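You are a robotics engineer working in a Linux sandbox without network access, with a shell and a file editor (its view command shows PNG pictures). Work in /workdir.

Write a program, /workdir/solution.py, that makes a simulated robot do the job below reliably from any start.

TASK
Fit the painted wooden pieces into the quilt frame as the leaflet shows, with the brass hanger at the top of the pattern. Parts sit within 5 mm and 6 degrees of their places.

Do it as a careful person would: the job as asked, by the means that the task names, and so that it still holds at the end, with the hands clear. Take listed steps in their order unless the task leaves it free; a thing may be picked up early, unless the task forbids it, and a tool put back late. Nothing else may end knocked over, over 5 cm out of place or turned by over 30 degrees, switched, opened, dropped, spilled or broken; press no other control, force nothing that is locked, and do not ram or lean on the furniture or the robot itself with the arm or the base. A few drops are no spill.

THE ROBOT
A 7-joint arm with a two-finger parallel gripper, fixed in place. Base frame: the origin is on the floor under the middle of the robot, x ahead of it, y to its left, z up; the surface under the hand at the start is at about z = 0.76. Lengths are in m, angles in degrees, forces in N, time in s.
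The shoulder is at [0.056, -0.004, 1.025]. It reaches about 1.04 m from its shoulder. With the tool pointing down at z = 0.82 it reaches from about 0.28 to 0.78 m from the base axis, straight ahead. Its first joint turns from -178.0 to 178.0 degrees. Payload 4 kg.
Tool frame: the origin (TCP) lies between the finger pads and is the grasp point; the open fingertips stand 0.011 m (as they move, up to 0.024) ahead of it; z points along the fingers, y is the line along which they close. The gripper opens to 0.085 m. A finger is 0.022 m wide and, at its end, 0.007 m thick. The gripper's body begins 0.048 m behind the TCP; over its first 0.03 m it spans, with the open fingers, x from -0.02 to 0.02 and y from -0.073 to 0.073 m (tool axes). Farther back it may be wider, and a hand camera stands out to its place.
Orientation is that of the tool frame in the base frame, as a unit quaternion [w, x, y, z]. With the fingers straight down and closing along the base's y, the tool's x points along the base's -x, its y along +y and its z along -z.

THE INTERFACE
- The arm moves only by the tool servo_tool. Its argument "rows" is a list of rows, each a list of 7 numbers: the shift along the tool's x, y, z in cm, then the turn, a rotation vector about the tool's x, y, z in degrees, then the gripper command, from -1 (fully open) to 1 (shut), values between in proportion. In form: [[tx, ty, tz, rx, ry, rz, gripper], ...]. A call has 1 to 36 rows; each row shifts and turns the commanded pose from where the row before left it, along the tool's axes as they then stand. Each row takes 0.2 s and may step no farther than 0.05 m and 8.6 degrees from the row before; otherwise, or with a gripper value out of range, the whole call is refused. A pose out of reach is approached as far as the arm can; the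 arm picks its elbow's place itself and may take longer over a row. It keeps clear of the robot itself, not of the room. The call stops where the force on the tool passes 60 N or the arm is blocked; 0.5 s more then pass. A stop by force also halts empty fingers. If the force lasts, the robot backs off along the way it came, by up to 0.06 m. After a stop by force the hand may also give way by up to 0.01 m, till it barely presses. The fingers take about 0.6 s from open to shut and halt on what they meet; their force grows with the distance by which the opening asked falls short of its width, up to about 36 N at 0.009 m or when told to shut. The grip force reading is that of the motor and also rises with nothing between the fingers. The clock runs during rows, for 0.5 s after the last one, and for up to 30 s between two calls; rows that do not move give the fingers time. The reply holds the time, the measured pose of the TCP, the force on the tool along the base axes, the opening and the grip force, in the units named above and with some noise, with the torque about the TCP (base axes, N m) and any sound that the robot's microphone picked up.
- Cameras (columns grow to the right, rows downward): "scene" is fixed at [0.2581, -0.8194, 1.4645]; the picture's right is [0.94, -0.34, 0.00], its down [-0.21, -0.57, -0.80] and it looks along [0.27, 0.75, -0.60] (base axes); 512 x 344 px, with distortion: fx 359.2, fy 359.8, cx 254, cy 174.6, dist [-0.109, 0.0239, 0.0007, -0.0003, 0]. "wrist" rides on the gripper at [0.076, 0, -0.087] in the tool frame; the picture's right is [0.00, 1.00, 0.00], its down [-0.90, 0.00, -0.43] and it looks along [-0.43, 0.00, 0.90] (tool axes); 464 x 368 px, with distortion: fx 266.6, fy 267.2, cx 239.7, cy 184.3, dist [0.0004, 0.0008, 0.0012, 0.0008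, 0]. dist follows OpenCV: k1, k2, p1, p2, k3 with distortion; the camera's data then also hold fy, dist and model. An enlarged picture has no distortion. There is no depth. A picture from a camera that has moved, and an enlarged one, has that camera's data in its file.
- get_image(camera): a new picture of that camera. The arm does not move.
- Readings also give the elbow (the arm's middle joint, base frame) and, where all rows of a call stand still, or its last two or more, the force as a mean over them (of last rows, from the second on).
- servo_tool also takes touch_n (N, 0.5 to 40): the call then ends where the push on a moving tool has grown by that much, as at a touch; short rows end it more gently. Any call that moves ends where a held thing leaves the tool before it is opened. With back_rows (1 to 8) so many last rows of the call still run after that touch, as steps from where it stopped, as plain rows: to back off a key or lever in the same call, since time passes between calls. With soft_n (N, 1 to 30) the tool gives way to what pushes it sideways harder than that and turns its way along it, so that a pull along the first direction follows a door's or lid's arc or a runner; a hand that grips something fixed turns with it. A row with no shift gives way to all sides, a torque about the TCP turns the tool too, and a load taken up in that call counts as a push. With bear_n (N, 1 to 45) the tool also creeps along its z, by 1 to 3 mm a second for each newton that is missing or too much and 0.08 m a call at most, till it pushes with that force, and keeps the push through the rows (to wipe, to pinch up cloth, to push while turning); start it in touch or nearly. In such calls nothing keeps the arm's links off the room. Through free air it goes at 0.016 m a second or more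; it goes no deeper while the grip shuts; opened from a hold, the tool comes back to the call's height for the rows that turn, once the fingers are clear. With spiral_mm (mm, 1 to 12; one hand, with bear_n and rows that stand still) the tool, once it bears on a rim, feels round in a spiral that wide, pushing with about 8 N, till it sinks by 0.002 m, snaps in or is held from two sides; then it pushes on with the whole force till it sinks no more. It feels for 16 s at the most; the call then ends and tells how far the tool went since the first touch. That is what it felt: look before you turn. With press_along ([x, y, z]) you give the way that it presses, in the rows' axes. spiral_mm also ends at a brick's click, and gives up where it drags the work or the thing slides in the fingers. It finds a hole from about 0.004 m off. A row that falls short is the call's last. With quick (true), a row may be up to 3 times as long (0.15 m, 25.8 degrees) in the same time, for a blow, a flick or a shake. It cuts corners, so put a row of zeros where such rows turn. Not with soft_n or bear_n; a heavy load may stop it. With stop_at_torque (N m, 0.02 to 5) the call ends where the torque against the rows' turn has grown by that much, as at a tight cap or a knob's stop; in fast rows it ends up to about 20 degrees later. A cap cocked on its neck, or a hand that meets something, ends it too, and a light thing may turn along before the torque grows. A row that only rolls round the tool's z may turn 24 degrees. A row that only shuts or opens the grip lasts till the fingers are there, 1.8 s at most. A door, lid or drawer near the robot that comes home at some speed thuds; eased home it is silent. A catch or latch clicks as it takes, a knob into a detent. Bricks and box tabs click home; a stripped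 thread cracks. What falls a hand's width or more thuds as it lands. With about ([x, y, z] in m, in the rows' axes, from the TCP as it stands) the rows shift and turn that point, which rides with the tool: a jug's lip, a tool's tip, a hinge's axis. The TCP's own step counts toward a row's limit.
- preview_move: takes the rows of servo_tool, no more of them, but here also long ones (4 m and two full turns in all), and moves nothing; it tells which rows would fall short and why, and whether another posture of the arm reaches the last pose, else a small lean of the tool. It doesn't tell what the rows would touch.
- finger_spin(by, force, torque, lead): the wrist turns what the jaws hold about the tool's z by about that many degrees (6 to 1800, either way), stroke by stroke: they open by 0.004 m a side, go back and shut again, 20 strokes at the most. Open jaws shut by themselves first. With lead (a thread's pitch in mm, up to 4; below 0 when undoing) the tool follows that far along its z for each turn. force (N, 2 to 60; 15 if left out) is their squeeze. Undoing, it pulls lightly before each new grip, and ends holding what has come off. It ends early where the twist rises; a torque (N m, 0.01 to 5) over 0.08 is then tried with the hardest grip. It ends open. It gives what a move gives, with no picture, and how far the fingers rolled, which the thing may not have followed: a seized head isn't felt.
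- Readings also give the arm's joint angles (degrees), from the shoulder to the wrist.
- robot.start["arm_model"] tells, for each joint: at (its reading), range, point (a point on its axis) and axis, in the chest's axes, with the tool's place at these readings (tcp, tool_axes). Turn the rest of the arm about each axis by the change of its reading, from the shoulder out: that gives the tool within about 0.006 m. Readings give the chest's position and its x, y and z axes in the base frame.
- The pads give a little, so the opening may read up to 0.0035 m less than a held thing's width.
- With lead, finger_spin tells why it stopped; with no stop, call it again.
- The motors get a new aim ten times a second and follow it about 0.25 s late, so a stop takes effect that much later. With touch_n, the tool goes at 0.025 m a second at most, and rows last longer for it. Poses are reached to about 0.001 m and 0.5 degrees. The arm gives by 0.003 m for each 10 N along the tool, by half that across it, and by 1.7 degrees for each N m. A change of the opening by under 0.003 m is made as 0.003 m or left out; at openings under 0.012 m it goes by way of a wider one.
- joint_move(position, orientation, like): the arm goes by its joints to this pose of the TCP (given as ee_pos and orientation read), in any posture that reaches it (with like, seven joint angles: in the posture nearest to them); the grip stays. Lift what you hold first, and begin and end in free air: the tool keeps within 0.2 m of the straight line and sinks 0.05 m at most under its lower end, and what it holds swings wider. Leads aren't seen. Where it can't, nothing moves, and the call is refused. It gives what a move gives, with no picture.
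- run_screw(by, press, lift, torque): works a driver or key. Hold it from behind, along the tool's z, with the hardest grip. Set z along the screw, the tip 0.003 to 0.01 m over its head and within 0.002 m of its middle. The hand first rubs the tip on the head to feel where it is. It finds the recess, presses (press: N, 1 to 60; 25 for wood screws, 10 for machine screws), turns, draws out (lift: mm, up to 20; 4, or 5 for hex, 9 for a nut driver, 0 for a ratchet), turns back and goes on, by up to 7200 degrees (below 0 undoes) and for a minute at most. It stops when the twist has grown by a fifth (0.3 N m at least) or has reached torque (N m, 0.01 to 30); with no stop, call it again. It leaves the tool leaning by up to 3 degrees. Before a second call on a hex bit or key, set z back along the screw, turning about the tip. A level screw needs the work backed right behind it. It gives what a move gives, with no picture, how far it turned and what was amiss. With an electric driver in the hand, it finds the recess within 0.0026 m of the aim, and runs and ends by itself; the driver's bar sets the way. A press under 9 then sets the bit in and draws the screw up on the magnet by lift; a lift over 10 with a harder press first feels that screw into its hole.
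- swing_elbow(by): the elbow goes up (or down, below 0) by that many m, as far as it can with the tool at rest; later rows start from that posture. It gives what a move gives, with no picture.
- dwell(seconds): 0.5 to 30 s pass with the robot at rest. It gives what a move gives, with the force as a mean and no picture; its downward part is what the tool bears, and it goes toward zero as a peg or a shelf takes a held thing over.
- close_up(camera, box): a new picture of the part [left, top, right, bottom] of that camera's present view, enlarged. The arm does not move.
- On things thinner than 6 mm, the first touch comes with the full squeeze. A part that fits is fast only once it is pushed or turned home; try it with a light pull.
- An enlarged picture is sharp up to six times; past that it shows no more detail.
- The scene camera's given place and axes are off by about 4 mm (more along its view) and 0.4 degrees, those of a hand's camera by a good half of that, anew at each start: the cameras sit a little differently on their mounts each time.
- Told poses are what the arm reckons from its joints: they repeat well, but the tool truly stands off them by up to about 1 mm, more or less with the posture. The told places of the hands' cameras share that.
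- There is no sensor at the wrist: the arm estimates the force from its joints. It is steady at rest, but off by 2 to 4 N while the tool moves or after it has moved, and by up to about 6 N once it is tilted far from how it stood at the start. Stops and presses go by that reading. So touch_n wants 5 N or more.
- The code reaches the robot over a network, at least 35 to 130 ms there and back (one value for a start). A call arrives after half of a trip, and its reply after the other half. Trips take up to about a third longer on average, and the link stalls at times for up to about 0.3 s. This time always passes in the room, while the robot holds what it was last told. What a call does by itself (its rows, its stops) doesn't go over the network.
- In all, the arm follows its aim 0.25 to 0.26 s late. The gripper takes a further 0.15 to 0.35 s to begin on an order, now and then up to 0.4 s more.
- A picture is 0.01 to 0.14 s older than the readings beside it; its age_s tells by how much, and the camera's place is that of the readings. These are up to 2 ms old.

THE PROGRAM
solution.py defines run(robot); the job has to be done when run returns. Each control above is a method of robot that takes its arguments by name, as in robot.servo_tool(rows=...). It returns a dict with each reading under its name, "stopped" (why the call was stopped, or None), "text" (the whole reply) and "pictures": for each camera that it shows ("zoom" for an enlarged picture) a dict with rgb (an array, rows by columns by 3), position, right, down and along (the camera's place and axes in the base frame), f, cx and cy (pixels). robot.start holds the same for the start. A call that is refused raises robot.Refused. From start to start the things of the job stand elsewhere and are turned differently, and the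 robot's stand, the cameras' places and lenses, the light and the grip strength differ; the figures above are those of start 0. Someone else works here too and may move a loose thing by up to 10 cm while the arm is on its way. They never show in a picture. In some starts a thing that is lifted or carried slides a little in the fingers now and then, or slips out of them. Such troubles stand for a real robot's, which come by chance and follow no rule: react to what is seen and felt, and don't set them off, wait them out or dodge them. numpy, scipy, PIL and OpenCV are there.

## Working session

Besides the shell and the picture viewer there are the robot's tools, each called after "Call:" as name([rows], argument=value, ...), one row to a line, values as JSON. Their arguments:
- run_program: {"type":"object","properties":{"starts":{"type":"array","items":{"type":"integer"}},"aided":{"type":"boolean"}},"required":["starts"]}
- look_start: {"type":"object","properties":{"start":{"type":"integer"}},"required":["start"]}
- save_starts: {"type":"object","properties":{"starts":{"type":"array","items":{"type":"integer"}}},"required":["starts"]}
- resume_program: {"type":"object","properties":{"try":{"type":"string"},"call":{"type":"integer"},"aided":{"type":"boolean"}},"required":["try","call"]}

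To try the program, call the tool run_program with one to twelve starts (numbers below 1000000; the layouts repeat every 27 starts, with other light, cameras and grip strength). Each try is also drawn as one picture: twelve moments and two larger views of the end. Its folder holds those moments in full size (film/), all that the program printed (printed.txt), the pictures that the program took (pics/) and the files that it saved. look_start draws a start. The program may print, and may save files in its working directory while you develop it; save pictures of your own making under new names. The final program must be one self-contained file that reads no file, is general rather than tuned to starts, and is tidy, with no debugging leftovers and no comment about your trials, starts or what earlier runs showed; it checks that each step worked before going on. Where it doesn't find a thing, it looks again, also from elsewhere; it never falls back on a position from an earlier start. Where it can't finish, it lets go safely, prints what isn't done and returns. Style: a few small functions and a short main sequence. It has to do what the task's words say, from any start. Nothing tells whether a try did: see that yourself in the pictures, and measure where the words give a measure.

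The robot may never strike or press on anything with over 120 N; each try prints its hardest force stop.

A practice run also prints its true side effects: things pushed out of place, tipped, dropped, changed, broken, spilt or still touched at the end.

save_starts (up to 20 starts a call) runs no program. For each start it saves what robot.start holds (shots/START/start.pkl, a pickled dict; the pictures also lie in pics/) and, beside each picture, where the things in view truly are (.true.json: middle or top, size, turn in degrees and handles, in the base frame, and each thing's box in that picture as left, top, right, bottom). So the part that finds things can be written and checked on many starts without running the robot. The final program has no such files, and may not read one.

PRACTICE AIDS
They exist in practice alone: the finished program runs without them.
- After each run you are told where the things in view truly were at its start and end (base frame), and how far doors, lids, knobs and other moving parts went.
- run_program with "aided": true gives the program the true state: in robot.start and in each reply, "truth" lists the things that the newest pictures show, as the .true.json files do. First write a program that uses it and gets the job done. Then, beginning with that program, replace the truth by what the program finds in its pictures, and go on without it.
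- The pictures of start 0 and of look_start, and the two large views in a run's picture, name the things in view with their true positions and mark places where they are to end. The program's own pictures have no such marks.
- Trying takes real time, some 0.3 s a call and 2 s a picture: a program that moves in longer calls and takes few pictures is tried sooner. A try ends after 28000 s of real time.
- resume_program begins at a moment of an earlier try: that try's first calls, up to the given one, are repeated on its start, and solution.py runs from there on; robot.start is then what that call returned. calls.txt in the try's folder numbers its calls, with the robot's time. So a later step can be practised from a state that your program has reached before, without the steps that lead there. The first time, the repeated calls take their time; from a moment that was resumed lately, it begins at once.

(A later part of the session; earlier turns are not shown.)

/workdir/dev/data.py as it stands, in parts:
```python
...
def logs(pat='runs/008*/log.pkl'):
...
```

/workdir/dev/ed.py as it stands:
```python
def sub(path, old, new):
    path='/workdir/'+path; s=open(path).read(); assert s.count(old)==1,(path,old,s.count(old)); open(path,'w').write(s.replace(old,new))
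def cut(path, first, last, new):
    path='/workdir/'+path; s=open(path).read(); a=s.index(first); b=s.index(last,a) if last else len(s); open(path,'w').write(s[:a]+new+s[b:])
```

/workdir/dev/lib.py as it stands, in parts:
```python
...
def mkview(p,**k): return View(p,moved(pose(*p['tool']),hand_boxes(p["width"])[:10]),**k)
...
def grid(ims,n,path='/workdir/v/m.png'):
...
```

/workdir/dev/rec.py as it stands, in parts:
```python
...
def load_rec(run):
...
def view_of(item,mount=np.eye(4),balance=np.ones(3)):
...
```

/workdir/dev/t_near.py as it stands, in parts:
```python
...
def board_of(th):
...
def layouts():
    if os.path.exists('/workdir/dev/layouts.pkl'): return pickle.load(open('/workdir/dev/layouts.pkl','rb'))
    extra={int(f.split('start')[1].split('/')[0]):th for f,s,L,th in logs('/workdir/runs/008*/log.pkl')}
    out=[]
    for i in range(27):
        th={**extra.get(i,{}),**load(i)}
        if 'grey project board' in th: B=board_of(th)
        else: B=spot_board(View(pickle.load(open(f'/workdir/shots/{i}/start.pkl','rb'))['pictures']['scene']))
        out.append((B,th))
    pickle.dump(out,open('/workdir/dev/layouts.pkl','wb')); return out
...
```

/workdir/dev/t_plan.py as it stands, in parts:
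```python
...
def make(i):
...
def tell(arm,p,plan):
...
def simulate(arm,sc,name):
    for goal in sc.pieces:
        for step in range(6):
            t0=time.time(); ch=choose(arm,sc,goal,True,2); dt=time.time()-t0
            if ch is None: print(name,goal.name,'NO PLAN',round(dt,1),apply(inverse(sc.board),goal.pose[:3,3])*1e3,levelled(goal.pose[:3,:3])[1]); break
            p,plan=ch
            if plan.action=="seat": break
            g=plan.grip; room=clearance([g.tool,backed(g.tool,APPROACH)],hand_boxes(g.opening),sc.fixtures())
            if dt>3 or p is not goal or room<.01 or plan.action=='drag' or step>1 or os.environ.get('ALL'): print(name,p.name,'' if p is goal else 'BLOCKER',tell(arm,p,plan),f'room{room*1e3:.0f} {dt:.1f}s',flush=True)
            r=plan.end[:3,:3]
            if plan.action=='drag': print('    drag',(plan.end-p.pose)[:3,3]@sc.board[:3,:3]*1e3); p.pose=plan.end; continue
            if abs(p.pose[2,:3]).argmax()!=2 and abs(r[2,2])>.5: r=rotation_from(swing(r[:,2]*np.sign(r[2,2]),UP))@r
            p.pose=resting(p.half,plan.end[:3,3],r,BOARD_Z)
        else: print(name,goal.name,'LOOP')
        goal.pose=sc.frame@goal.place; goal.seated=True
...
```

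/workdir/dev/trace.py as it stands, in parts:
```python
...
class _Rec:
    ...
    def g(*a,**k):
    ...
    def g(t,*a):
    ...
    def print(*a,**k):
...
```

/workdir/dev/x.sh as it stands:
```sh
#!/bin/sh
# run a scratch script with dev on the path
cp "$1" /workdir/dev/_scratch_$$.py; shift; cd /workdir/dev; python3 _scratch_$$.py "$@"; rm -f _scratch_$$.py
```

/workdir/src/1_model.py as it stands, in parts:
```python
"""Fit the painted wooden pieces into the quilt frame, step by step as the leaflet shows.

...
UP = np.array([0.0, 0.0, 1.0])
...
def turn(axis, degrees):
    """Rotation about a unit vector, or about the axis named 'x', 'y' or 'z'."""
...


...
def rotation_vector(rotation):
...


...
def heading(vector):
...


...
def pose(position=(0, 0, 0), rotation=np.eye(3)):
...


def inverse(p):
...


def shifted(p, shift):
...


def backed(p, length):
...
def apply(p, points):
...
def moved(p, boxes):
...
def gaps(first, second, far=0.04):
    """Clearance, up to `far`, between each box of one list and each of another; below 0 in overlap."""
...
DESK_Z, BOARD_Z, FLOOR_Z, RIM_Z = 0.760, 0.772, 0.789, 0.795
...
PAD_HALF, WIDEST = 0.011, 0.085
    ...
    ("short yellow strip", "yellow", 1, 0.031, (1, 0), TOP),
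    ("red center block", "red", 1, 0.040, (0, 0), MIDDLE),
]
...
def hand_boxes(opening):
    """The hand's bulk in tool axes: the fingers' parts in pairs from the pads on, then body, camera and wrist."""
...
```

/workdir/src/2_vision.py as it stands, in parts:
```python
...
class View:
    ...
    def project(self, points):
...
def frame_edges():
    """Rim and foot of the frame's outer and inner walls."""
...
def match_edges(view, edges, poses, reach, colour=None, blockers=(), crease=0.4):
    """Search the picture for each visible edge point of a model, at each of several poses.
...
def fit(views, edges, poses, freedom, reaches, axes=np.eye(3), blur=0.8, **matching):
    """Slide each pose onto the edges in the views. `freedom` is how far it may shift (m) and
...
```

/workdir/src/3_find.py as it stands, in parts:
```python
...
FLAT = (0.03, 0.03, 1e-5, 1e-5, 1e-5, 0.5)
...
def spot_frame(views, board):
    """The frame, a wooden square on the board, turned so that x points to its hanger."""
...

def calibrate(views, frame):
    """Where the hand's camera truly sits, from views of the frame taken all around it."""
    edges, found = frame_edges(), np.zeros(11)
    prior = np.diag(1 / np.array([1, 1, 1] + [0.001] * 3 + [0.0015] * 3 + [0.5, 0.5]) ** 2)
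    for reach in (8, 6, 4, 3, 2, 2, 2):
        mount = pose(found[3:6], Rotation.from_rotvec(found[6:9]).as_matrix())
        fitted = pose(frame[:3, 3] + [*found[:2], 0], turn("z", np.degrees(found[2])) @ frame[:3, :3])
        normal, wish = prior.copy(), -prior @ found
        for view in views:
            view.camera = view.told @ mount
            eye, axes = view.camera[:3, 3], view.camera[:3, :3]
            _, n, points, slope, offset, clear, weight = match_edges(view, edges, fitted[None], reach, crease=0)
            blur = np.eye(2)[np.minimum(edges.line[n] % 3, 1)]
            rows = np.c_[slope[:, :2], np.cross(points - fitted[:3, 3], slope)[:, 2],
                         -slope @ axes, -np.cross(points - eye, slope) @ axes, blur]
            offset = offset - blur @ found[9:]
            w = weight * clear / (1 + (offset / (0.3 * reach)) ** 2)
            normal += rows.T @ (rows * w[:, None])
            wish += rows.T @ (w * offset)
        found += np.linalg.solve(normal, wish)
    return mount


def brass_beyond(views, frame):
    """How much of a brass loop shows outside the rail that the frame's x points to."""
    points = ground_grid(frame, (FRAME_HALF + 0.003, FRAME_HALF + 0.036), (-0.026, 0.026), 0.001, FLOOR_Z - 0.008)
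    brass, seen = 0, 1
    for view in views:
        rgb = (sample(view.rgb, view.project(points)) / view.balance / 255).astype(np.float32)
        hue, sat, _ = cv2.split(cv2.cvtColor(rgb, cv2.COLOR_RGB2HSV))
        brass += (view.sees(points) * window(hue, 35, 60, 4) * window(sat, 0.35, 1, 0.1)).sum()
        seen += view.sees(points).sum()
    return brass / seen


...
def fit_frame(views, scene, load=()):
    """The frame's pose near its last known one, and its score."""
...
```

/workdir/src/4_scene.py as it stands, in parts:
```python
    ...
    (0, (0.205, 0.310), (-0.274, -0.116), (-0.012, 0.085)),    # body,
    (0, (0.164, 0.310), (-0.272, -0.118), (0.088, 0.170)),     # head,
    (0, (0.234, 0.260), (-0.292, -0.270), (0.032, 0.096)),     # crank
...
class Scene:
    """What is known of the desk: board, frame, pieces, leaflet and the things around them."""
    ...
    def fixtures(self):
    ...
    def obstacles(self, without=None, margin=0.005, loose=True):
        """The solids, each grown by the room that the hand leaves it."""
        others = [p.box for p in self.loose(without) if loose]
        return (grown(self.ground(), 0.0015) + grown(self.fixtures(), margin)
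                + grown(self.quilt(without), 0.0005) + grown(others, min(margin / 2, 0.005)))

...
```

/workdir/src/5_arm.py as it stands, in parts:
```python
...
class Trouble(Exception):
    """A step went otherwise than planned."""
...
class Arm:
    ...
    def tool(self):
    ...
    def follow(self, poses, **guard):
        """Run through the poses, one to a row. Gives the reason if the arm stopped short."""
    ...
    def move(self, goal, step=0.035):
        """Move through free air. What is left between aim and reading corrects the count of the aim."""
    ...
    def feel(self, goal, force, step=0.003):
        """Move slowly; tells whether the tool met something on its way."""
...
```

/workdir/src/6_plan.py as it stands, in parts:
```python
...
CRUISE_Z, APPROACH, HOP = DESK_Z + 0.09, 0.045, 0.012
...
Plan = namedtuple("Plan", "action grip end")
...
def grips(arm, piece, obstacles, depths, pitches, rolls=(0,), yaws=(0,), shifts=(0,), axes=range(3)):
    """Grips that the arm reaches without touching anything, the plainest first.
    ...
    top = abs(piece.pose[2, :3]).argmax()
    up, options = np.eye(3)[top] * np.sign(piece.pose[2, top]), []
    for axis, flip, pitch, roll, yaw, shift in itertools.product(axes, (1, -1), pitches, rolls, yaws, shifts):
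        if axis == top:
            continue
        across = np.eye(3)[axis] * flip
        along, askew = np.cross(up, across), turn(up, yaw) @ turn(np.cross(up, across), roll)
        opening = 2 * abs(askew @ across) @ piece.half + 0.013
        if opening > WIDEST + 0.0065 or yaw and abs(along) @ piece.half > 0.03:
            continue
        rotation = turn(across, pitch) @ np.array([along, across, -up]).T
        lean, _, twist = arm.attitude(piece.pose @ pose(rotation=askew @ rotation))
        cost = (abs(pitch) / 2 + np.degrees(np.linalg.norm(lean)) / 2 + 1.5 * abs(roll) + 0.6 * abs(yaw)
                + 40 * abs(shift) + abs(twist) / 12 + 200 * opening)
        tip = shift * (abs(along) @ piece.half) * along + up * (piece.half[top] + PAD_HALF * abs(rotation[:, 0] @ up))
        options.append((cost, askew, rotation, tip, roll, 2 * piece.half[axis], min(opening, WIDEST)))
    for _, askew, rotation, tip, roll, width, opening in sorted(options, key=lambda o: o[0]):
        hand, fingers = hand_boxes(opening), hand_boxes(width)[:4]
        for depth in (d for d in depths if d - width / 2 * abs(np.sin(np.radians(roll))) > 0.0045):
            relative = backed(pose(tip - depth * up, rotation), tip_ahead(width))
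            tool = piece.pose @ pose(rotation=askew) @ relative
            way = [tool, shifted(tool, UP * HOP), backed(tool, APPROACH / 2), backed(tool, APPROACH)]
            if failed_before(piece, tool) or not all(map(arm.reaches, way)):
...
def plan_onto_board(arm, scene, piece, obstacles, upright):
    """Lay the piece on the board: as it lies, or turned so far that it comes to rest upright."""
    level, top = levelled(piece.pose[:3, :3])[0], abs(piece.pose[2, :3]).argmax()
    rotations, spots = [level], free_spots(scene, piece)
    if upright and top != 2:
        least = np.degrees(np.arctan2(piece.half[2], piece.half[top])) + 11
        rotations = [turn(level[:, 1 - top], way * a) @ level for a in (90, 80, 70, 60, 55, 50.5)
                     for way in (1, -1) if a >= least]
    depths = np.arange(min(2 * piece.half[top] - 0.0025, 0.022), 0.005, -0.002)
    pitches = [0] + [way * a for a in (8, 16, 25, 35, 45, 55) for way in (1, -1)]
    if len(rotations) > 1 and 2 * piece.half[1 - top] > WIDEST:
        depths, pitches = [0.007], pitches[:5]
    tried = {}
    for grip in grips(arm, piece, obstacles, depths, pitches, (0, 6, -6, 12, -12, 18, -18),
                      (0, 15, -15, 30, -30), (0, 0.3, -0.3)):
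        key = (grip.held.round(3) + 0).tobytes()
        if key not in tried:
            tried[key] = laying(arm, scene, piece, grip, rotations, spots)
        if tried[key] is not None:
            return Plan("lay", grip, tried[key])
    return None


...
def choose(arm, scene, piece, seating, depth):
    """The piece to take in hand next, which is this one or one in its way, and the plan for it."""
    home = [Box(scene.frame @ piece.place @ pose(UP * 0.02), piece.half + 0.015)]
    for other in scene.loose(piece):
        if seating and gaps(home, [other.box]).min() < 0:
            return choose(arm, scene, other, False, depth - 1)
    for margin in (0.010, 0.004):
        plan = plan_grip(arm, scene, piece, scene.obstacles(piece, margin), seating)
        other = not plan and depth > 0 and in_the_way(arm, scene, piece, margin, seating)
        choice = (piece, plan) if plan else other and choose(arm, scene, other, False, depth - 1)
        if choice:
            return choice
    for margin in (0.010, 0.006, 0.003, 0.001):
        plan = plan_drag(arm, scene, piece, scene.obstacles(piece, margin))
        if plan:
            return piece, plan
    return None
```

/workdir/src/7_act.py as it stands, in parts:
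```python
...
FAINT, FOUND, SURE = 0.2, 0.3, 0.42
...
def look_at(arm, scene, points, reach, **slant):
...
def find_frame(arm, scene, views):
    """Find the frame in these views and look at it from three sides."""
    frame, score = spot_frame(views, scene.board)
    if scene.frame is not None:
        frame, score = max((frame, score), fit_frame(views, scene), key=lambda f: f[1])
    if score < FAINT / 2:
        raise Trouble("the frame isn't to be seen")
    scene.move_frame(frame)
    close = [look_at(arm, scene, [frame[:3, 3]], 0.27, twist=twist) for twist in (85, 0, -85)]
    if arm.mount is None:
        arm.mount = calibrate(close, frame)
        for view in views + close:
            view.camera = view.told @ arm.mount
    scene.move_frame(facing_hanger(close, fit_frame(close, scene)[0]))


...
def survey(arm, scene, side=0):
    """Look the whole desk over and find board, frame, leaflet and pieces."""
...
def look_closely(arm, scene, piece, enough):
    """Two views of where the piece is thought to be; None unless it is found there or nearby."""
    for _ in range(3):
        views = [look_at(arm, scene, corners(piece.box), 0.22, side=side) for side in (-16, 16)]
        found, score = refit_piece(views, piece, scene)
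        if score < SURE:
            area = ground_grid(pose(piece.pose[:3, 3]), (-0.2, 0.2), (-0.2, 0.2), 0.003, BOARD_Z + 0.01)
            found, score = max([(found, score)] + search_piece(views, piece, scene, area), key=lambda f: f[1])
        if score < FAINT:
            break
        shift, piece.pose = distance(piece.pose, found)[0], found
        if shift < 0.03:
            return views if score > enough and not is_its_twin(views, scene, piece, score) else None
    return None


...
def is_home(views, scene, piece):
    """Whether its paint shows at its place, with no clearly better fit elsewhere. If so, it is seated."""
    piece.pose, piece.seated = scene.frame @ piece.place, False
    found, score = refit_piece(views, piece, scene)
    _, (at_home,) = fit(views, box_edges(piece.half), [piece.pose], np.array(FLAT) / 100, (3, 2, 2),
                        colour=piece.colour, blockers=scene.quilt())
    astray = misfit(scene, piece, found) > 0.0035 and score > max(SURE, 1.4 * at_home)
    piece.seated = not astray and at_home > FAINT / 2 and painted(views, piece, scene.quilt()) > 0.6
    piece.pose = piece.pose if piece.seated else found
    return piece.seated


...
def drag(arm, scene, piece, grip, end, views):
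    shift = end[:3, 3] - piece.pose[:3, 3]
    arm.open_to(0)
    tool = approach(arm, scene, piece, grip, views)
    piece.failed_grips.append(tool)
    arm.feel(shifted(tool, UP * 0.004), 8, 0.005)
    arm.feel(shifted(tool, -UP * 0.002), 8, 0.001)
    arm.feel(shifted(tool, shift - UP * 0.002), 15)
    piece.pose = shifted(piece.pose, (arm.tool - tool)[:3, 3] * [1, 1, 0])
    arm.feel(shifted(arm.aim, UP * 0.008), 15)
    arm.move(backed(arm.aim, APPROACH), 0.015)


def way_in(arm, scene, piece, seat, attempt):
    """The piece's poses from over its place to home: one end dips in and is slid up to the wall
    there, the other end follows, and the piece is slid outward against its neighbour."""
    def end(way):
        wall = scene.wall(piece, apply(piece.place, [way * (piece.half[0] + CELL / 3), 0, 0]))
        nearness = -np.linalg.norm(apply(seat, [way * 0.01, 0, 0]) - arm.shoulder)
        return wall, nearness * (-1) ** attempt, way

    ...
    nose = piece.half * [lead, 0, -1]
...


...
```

```bash
cd /workdir && grep -E "held|insert" runs/018_start5/out.txt | cut -c1-130; cat > /tmp/a.py <<'E'
from t_near import *
from rec import *
import inspect
src=open('/workdir/src/3_find.py').read(); src=src[src.index('def calibrate'):src.index('def brass_beyond')]
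G={}
exec(src.replace('[0.001] * 3 + [0.0015] * 3','[0.002] * 3 + [0.006] * 3').replace('def calibrate','def cal2'),globals())
def test(name,far,close,th):
    t=th['quilt frame']; R=turn('z',t['yaw']+90); F=pose(np.array([*t['centre'][:2],FLOOR_Z])-R[:,0]*.017,R)
    for lab,f,vs in (('old',calibrate,close),('new',cal2,close+far)):
        M=f(vs,F)
        for v in far+close: v.camera=v.told@M
        (a,),(sa,)=fit(far,frame_edges(),[F],FLAT,(5,3,2,2,2),crease=0); (b,),(sb,)=fit(close,frame_edges(),[F],FLAT,(5,3,2,2,2),crease=0)
        print(name,lab,M[:3,3]*1e3,np.degrees(rotation_vector(M[:3,:3])),'scores %.2f %.2f'%(sa,sb),'far-close',(inverse(b)@a)[:2,3]*1e3,'%.2f'%heading((inverse(b)@a)[:,0]),'vs truth',(inverse(F)@b)[:2,3]*1e3,'%.2f'%heading((inverse(F)@b)[:,0]))
for run in ('018_start5','018_start1','018_start8','015'):
    start,rec,P=load_rec(run); cs=sorted(P)[:11]; V=[view_of(P[c]) for c in cs]
    test(run,V[:8],V[8:],P[cs[-1]][3])
for f,s,L,th in logs('/workdir/runs/008*/log.pkl'):
    close=[mkview(p) for p in L if p['tag']=='frame'][:3]; far=[mkview(p) for p in L if p['tag']!='frame'][:8]
    if close: test(f[14:25],far,close,th)
E
dev/x.sh /tmp/a.py
```

```text
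[ 70  118s]   held 0.76 change [ 0.1 -0.2  0. ] [-0.  -0.   0.1] err[ 0.8  1.2 -0.1] yaw0.1 tilt 0.2/0 
[ 79  128s]   insert True -0.0,1.2,-0.1 -0.0,1.2,-2.7
018_start5 old [ 0.84 -1.16 -0.24] [ 0.04  0.01 -0.02] scores 0.56 0.81 far-close [-0.17  0.14] 0.63 vs truth [1.32 1.09] 0.15
018_start5 new [ 0.4  -1.4  -0.29] [ 0.    0.19 -0.4 ] scores 0.57 0.81 far-close [-0.12  0.06] 0.06 vs truth [1.35 1.05] 0.58
018_start1 old [0.79 0.67 0.09] [-0.01  0.03  0.  ] scores 0.73 0.83 far-close [-0.05  0.27] -0.20 vs truth [ 0.43 -0.5 ] 0.12
018_start1 new [0.58 0.17 0.55] [-0.07  0.02  0.19] scores 0.72 0.82 far-close [0.06 0.17] -0.01 vs truth [ 0.43 -0.49] -0.06
018_start8 old [ 0.07 -0.06 -0.77] [0.07 0.02 0.  ] scores 0.71 0.79 far-close [-0.18  0.21] -0.01 vs truth [-0.98 -0.63] 0.09
018_start8 new [-0.35  0.6  -0.04] [0.23 0.08 0.06] scores 0.73 0.75 far-close [0.08 0.08] 0.08 vs truth [-0.97 -0.63] 0.01
015 old [ 0.85  0.41 -0.89] [ 0.03  0.02 -0.  ] scores 0.65 0.60 far-close [0.24 0.02] -0.01 vs truth [ 0.61 -0.35] 0.12
015 new [ 1.19  0.86 -1.17] [ 0.09 -0.07  0.14] scores 0.68 0.66 far-close [0.13 0.09] 0.10 vs truth [ 0.62 -0.35] -0.02
008_start1/ old [0.44 0.39 0.27] [-0.03  0.05  0.03] scores 0.79 0.87 far-close [-0.04  0.21] -0.09 vs truth [ 0.42 -0.35] 0.09
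008_start1/ new [0.64 0.32 0.48] [-0.04 -0.04  0.19] scores 0.86 0.86 far-close [-0.11  0.05] 0.02 vs truth [ 0.33 -0.36] -0.10
008_start10 old [ 1.54 -1.74  2.18] [-0.02  0.09  0.03] scores 0.48 0.71 far-close [ 0.34 -0.5 ] -0.34 vs truth [-0.01  0.09] -0.18
008_start10 new [ 0.45 -2.26  4.01] [-0.02  0.19  0.47] scores 0.73 0.76 far-close [-0.41 -0.18] 0.04 vs truth [-0.11  0.21] -0.59
008_start11 old [ 1.31 -1.05 -0.73] [0.03 0.03 0.  ] scores 0.74 0.83 far-close [0.01 0.49] -0.01 vs truth [0.82 0.56] -0.01
008_start11 new [ 2.22 -1.66 -0.95] [-0.09 -0.19  0.1 ] scores 0.83 0.84 far-close [-0.03  0.01] 0.07 vs truth [0.85 0.57] -0.16
008_start15 old [-0.66  0.52 -1.2 ] [ 0.   -0.04 -0.02] scores 0.54 0.76 far-close [-0.13  0.42] 0.04 vs truth [-1.79  0.75] -0.45
008_start15 new [-0.42  0.75 -1.92] [-0.13 -0.29 -0.19] scores 0.80 0.54 far-close [-0.05 -0.06] -0.04 vs truth [-0.87 -0.53] -0.30
008_start20 old [0.13 0.85 1.38] [-0.03 -0.02 -0.  ] scores 0.76 0.66 far-close [-0.63 -0.15] -0.16 vs truth [1.02 0.38] 0.41
008_start20 new [0.46 2.38 3.37] [ 0.22 -0.07  0.17] scores 0.79 0.78 far-close [-0.06 -0.03] 0.03 vs truth [0.8  0.57] 0.14
008_start23 old [ 1.74 -0.03  0.6 ] [-0.04  0.1   0.03] scores 0.72 0.43 far-close [-0.21 -0.47] 0.02 vs truth [-1.19 -1.73] 0.52
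008_start23 new [ 1.54 -0.57  0.51] [-0.25  0.16  0.18] scores 0.76 0.44 far-close [-0.11 -0.07] 0.02 vs truth [-0.61 -1.48] 0.39
008_start26 old [0.67 0.92 1.27] [-0.14  0.06  0.03] scores 0.58 0.37 far-close [-0.26 -1.19] -0.01 vs truth [0.33 1.48] -0.69
008_start26 new [-0.42  2.05  2.76] [ 0.01  0.25 -0.15] scores 0.76 0.65 far-close [ 0.34 -0.02] -0.06 vs truth [0.21 0.99] -0.43
008_start3/ old [-0.86  0.9   2.13] [-0.09 -0.11 -0.05] scores 0.72 0.45 far-close [-0.84  1.09] -0.08 vs truth [0.18 0.84] 0.48
008_start3/ new [ 0.04 -0.04  3.3 ] [-0.23 -0.46 -0.15] scores 0.80 0.70 far-close [-0.1   0.05] 0.03 vs truth [-0.28 -0.1 ] 0.48
008_start8/ old [-0.13 -0.13 -0.63] [0.05 0.02 0.01] scores 0.76 0.83 far-close [-0.39 -0.23] -0.06 vs truth [-0.61 -0.82] 0.08
008_start8/ new [-0.76  0.23 -0.14] [0.09 0.11 0.11] scores 0.81 0.82 far-close [-0.25  0.06] -0.02 vs truth [-0.62 -0.84] -0.01
```

```bash
cd /workdir && cat > /tmp/b.py <<'E'
from ed import *
sub('src/3_find.py','[0.001] * 3 + [0.0015] * 3','[0.002] * 3 + [0.005] * 3')
sub('src/3_find.py','from views of the frame taken all around it','from views of the frame taken from far and near and all around')
sub('src/7_act.py','''        arm.mount = calibrate(close, frame)
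        for view in views + close:
''','''        arm.mount = calibrate(views + close, frame)
        for view in views + close:
''')
E
dev/x.sh /tmp/b.py; cat > /tmp/a.py <<'E'
from t_near import *
ims=[]
for f,s,L,th in logs('/workdir/runs/008*/log.pkl'):
    if f.split('start')[1][:2] not in('23','15'): continue
    close=[mkview(p) for p in L if p['tag']=='frame'][:3]; far=[mkview(p) for p in L if p['tag']!='frame'][:8]
    B=board_of(th); F,s=spot_frame(far,B); M=calibrate(far+close,F)
    for v in far+close: v.camera=v.told@M
    sc=Scene(B); sc.frame=F; F,s2=fit_frame(close,sc); sc.frame=F
    print(f[14:25],s,s2,[fit_frame([v],sc)[1].round(2) for v in close])
    for v in close:
        e=frame_edges(); h,n,pts,slope,off,clear,w=match_edges(v,e,F[None],2,crease=0)
        im=cv2.resize(v.rgb[...,::-1],None,fx=1.3,fy=1.3,interpolation=cv2.INTER_CUBIC)
        for q,cl,o,ww in zip(v.project(pts),clear,off,w):
            if ww<=0: continue
            s=cl*np.exp(-.5*(o/.8)**2); cv2.circle(im,tuple(((q+.5)*1.3).round().astype(int).tolist()),1,(0,int(255*min(1,2*s)),int(255*min(1,2-2*s))),-1)
        ims.append(im[:400])
grid(ims,3)
E
dev/x.sh /tmp/a.py
```

```text
008_start15 0.5261297085886636 0.6133443303093375 [np.float64(0.84), np.float64(0.67), np.float64(0.68)]
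008_start23 0.712546226788254 0.4361673331972028 [np.float64(0.81), np.float64(0.46), np.float64(0.46)]
```

View /workdir/v/m.png

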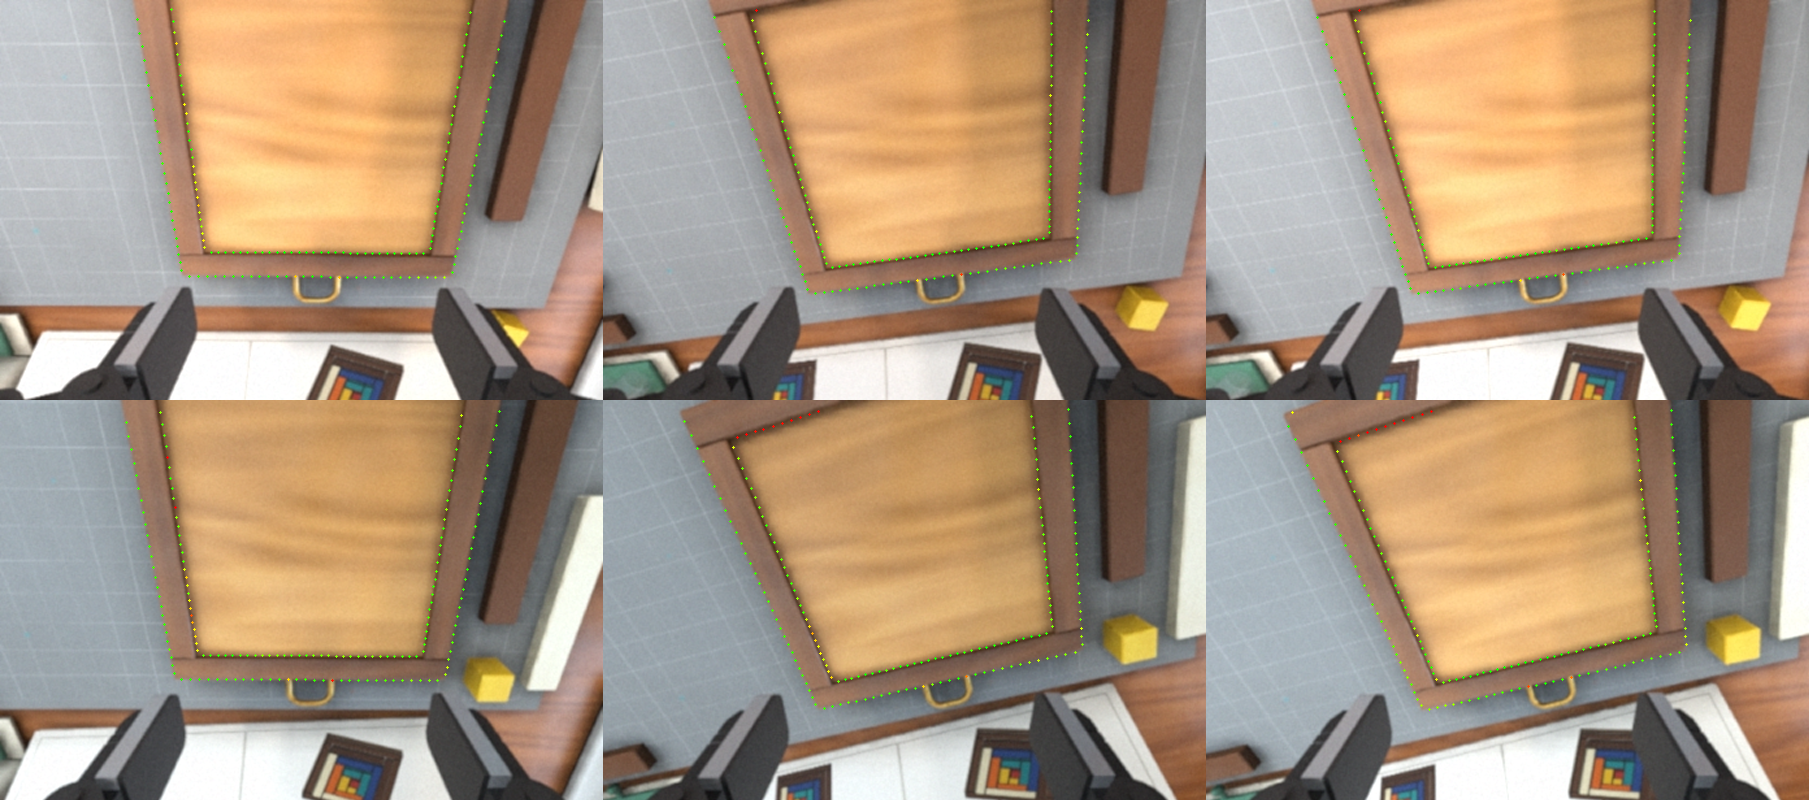

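```bash
cd /workdir && cat > /tmp/b.py <<'E'
from ed import *
C='src/7_act.py'
sub('src/4_scene.py','(0.164, 0.310), (-0.272','(0.167, 0.310), (-0.272')
sub(C,'''            return view
        survey(arm, scene)
''','''            return view
        find_frame(arm, scene, [look_at(arm, scene, [scene.frame[:3, 3]], 0.38)])
''')
sub(C,'score > max(SURE, 1.4 * at_home)','score > max(SURE, at_home + 0.25)')
cut(C,'''    arm.feel(shifted(tool, UP * 0.004), 8, 0.005)''','def way_in','''    met_early = arm.feel(shifted(tool, UP * 0.004), 8, 0.005)
    if met_early or not arm.feel(shifted(tool, -UP * 0.007), 7, 0.001):
        raise Trouble("the fingers didn't come down on its top")
    start = shifted(arm.aim, -UP * 0.0025)
    arm.follow([start])
    arm.feel(shifted(start, shift), 15)
    piece.pose = shifted(piece.pose, (arm.tool - start)[:3, 3] * [1, 1, 0])
    arm.feel(shifted(arm.aim, UP * 0.008), 20)
    arm.move(backed(arm.aim, APPROACH), 0.015)


''')
P='src/6_plan.py'
sub(P,'''        if opening > WIDEST + 0.0065 or yaw and abs(along) @ piece.half > 0.03:
''','''        length = abs(along) @ piece.half
        if opening > WIDEST + 0.0065 or yaw and length > 0.03 or (1 - abs(shift)) * length < 0.008:
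''')
sub(P,'tip = shift * (abs(along) @ piece.half) * along','tip = shift * length * along')
sub(P,'(0, 0.3, -0.3)):','(0, 0.35, -0.35, 0.7, -0.7)):')
sub(P,'for margin in (0.010, 0.004):','for margin in (0.008, 0.003):')
sub(P,'for margin in (0.010, 0.006, 0.003, 0.001):','for margin in (0.008, 0.003, 0):')
sub('src/4_scene.py','min(margin / 2, 0.005)','np.clip(margin / 2, 0.002, 0.004)')
sub('dev/t_plan.py',"or os.environ.get('ALL')","or p.name=='short brown strip'")
sub('dev/t_plan.py',"f'room{room*1e3:.0f}","f'off{np.linalg.norm((g.tool-p.pose)[:2,3])*1e3:.0f} room{room*1e3:.0f}")
E
dev/x.sh /tmp/b.py; cd dev; (OMP_NUM_THREADS=1 python3 t_plan.py 0 1 4 5 20 23 13 8 9 > /tmp/p1.txt 2>&1 & OMP_NUM_THREADS=1 python3 t_plan.py 17 3 6 2 22 7 10 > /tmp/p2.txt 2>&1; wait); cat /tmp/p1.txt /tmp/p2.txt | sed 's/ strip//;s/ center block//'
```

```text
0 short brown  w0 lean21 mis0 tw-118 off6 room11 7.1s
    drag [-8.28 28.84  0.  ]
0 long blue BLOCKER w26 lean0 mis0 tw-76 -> lean0 left0/0 drop0 off0 room24 4.2s
0 short brown  w26 lean35 mis0 tw80 -> lean35 left0/0 drop0 off68 room18 1.1s
0 short brown  w26 lean0 mis0 tw110 -> lean0 left0/0 drop0 off54 room30 2.1s
0 short brown  w26 lean0 mis0 tw110 -> lean0 left0/0 drop0 off54 room30 2.0s
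0 short brown  w26 lean0 mis0 tw110 -> lean0 left0/0 drop0 off54 room30 2.0s
0 short brown LOOP
1 short brown  w26 lean35 mis6 tw115 -> lean35 left0/0 drop0 off68 room12 1.1s
4 short brown  w26 lean28 mis12 tw-62 -> lean25 left0/0 drop0 off65 room5 4.1s
5 short brown  w0 lean28 mis0 tw-48 off4 room9 5.9s
    drag [-11.94  43.39   0.  ]
5 short brown  w26 lean17 mis6 tw-91 -> lean16 left0/0 drop0 off61 room15 1.0s
5 red  w26 lean57 mis23 tw28 -> lean35 left0/0 drop0 off27 room7 9.6s
20 short brown  w0 lean21 mis0 tw-118 off6 room9 7.0s
    drag [-8.88  8.07  0.  ]
20 long blue BLOCKER w26 lean0 mis0 tw-78 -> lean0 left0/0 drop0 off0 room24 7.2s
20 short brown  w26 lean45 mis0 tw77 -> lean45 left0/0 drop0 off71 room13 1.6s
20 short brown  w26 lean6 mis6 tw-79 -> lean0 left0/0 drop0 off2 room13 0.6s
20 red  w0 lean42 mis0 tw-40 off8 room5 16.9s
    drag [-27.21  12.62   0.  ]
23 short brown  w26 lean45 mis0 tw-97 -> lean45 left0/0 drop0 off71 room5 3.8s
23 red  w26 lean45 mis15 tw33 -> lean45 left0/0 drop0 off24 room7 8.3s
13 short brown NO PLAN 10.0 [ 123.63 -206.87    7.  ] 0.0
13 red  w40 lean37 mis32 tw-54 -> lean35 left0/90 drop0 off14 room5 14.6s
8 short brown  w26 lean28 mis12 tw-62 -> lean25 left0/0 drop0 off65 room6 4.0s
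9 short brown  w26 lean28 mis12 tw-57 -> lean25 left0/0 drop0 off65 room6 4.0s
9 short cream  w14 lean0 mis0 tw36 -> lean55 left35/35 drop3 off45 room40 3.7s
17 short brown  w26 lean28 mis12 tw-56 -> lean25 left0/0 drop0 off65 room6 4.0s
17 red  w26 lean28 mis32 tw-35 -> lean55 left10/10 drop6 off12 room10 1.8s
3 short brown  w0 lean28 mis0 tw-30 off4 room11 5.5s
    drag [-23.89  18.15   0.  ]
3 short brown  w0 lean14 mis0 tw-44 off7 room13 11.1s
    drag [ 5.19 44.7   0.  ]
3 short brown  w26 lean0 mis0 tw-76 -> lean0 left0/0 drop0 off54 room12 0.6s
3 short yellow  w26 lean55 mis30 tw-70 -> lean35 left0/0 drop0 off25 room15 6.4s
6 short brown  w26 lean12 mis12 tw-66 -> lean0 left0/0 drop0 off55 room11 0.7s
6 short yellow  w31 lean45 mis15 tw-48 -> lean45 left0/90 drop0 off16 room12 9.3s
2 short brown  w26 lean35 mis0 tw74 -> lean35 left0/0 drop0 off68 room6 4.0s
22 short brown  w26 lean26 mis6 tw-63 -> lean25 left0/0 drop0 off65 room10 4.1s
7 short brown  w26 lean26 mis6 tw-62 -> lean25 left0/0 drop0 off65 room11 1.1s
10 short brown  w0 lean21 mis0 tw-136 off6 room13 6.0s
    drag [-27.06  35.96   0.  ]
10 short brown  w26 lean6 mis6 tw-89 -> lean0 left0/0 drop0 off55 room10 1.0s
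```

```bash
cd /workdir && cat > /tmp/a.py <<'E'
from t_plan import *
k=1
for i in (0,13,20,5,3,10,23):
    arm,sc=make(i); p=sc.pieces[k]; Bi=inverse(sc.board); res=[]
    for g in grips(arm,p,sc.obstacles(p,-.01,loose=False),[.0115,.0095,.0075],[0]+[w*a for a in (8,16,22,28,35,42,50,57) for w in(1,-1)],(0,6,-6,12,-12,18,-18),(0,),(0,.35,-.35,.7,-.7,.85,-.85)):
        way=[g.tool,shifted(g.tool,UP*HOP),backed(g.tool,APPROACH/2),backed(g.tool,APPROACH)]
        G=gaps([b for t in way for b in moved(t,hand_boxes(g.opening))],sc.fixtures()); j=np.unravel_index(G.argmin(),G.shape)
        res.append((G.min(),divmod(j[0],17),j[1],g))
    print('layout',i,apply(Bi,p.pose[:3,3])*1e3,'r',np.linalg.norm((p.pose[:3,3]-arm.shoulder)[:2]).round(3),len(res))
    res.sort(key=lambda r:-r[0])
    for c,h,f,g in res[:3]: print('  ',round(c*1e3,1),np.array(h),f,tell(arm,p,Plan('',g,None)),'z',(Bi[:3,:3]@g.tool[:3,2]),'x',(Bi[:3,:3]@g.tool[:3,0]),'y',apply(Bi,g.tool[:3,3])[1].round(3))
E
dev/x.sh /tmp/a.py
```

```text
layout 0 [ 122.6  -208.11    7.  ] r 0.682 199
   15.1 [0 1] 0 w26 lean58 mis12 tw-113 z [ 0.11 -0.84 -0.53] x [-0.17 -0.54  0.82] y -0.122
   13.7 [1 4] 4 w26 lean30 mis12 tw126 z [ 0.18  0.47 -0.86] x [-0.1   0.88  0.46] y -0.285
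   11.7 [0 3] 0 w26 lean50 mis6 tw-107 z [ 0.07 -0.77 -0.64] x [-0.08 -0.64  0.76] y -0.124
layout 13 [ 123.63 -206.87    7.  ] r 0.683 166
   14.0 [0 1] 0 w26 lean58 mis12 tw-117 z [ 0.11 -0.84 -0.53] x [-0.17 -0.54  0.82] y -0.121
   12.6 [1 4] 4 w26 lean30 mis12 tw122 z [ 0.18  0.47 -0.86] x [-0.1   0.88  0.46] y -0.284
   11.6 [0 3] 0 w26 lean50 mis6 tw-111 z [ 0.07 -0.77 -0.64] x [-0.08 -0.64  0.76] y -0.123
layout 20 [ 123.38 -207.54    7.  ] r 0.681 178
   14.3 [0 1] 0 w26 lean58 mis12 tw-114 z [ 0.11 -0.84 -0.53] x [-0.17 -0.54  0.82] y -0.121
   13.2 [1 4] 4 w26 lean30 mis12 tw124 z [ 0.18  0.47 -0.86] x [-0.1   0.88  0.46] y -0.285
   11.6 [0 3] 0 w26 lean50 mis6 tw-108 z [ 0.07 -0.77 -0.64] x [-0.08 -0.64  0.76] y -0.123
layout 5 [ 124.29 -206.79    7.  ] r 0.731 110
   13.4 [0 1] 0 w26 lean58 mis12 tw-110 z [ 0.11 -0.84 -0.53] x [-0.17 -0.54  0.82] y -0.121
   11.5 [0 3] 0 w26 lean50 mis6 tw-104 z [ 0.07 -0.77 -0.64] x [-0.08 -0.64  0.76] y -0.122
   11.2 [0 3] 0 w26 lean57 mis6 tw-106 z [ 0.06 -0.84 -0.54] x [-0.09 -0.54  0.83] y -0.132
layout 3 [ 123.36 -206.36    7.  ] r 0.767 109
   14.3 [0 1] 0 w26 lean58 mis12 tw-101 z [ 0.11 -0.84 -0.53] x [-0.17 -0.54  0.82] y -0.12
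   11.6 [0 3] 0 w26 lean50 mis6 tw-95 z [ 0.07 -0.77 -0.64] x [-0.08 -0.64  0.76] y -0.122
   11.3 [0 3] 0 w26 lean57 mis6 tw-97 z [ 0.06 -0.84 -0.54] x [-0.09 -0.54  0.83] y -0.132
layout 10 [ 120.1 -209.     7. ] r 0.731 160
   9.3 [1 9] 4 w26 lean51 mis12 tw-114 z [ 0.13 -0.77 -0.63] x [-0.16 -0.64  0.75] y -0.125
   8.1 [0 9] 4 w26 lean20 mis12 tw-67 z [ 0.2   0.28 -0.94] x [ 0.06 -0.96 -0.27] y -0.282
   8.1 [0 8] 4 w26 lean20 mis12 tw113 z [ 0.2   0.28 -0.94] x [-0.06  0.96  0.27] y -0.282
layout 23 [ 124.2  -207.41    7.  ] r 0.724 112
   13.5 [0 1] 0 w26 lean58 mis12 tw-109 z [ 0.11 -0.84 -0.53] x [-0.17 -0.54  0.82] y -0.121
   11.5 [0 3] 0 w26 lean50 mis6 tw-103 z [ 0.07 -0.77 -0.64] x [-0.08 -0.64  0.76] y -0.123
   11.2 [0 3] 0 w26 lean57 mis6 tw-104 z [ 0.06 -0.84 -0.54] x [-0.09 -0.54  0.83] y -0.133
```

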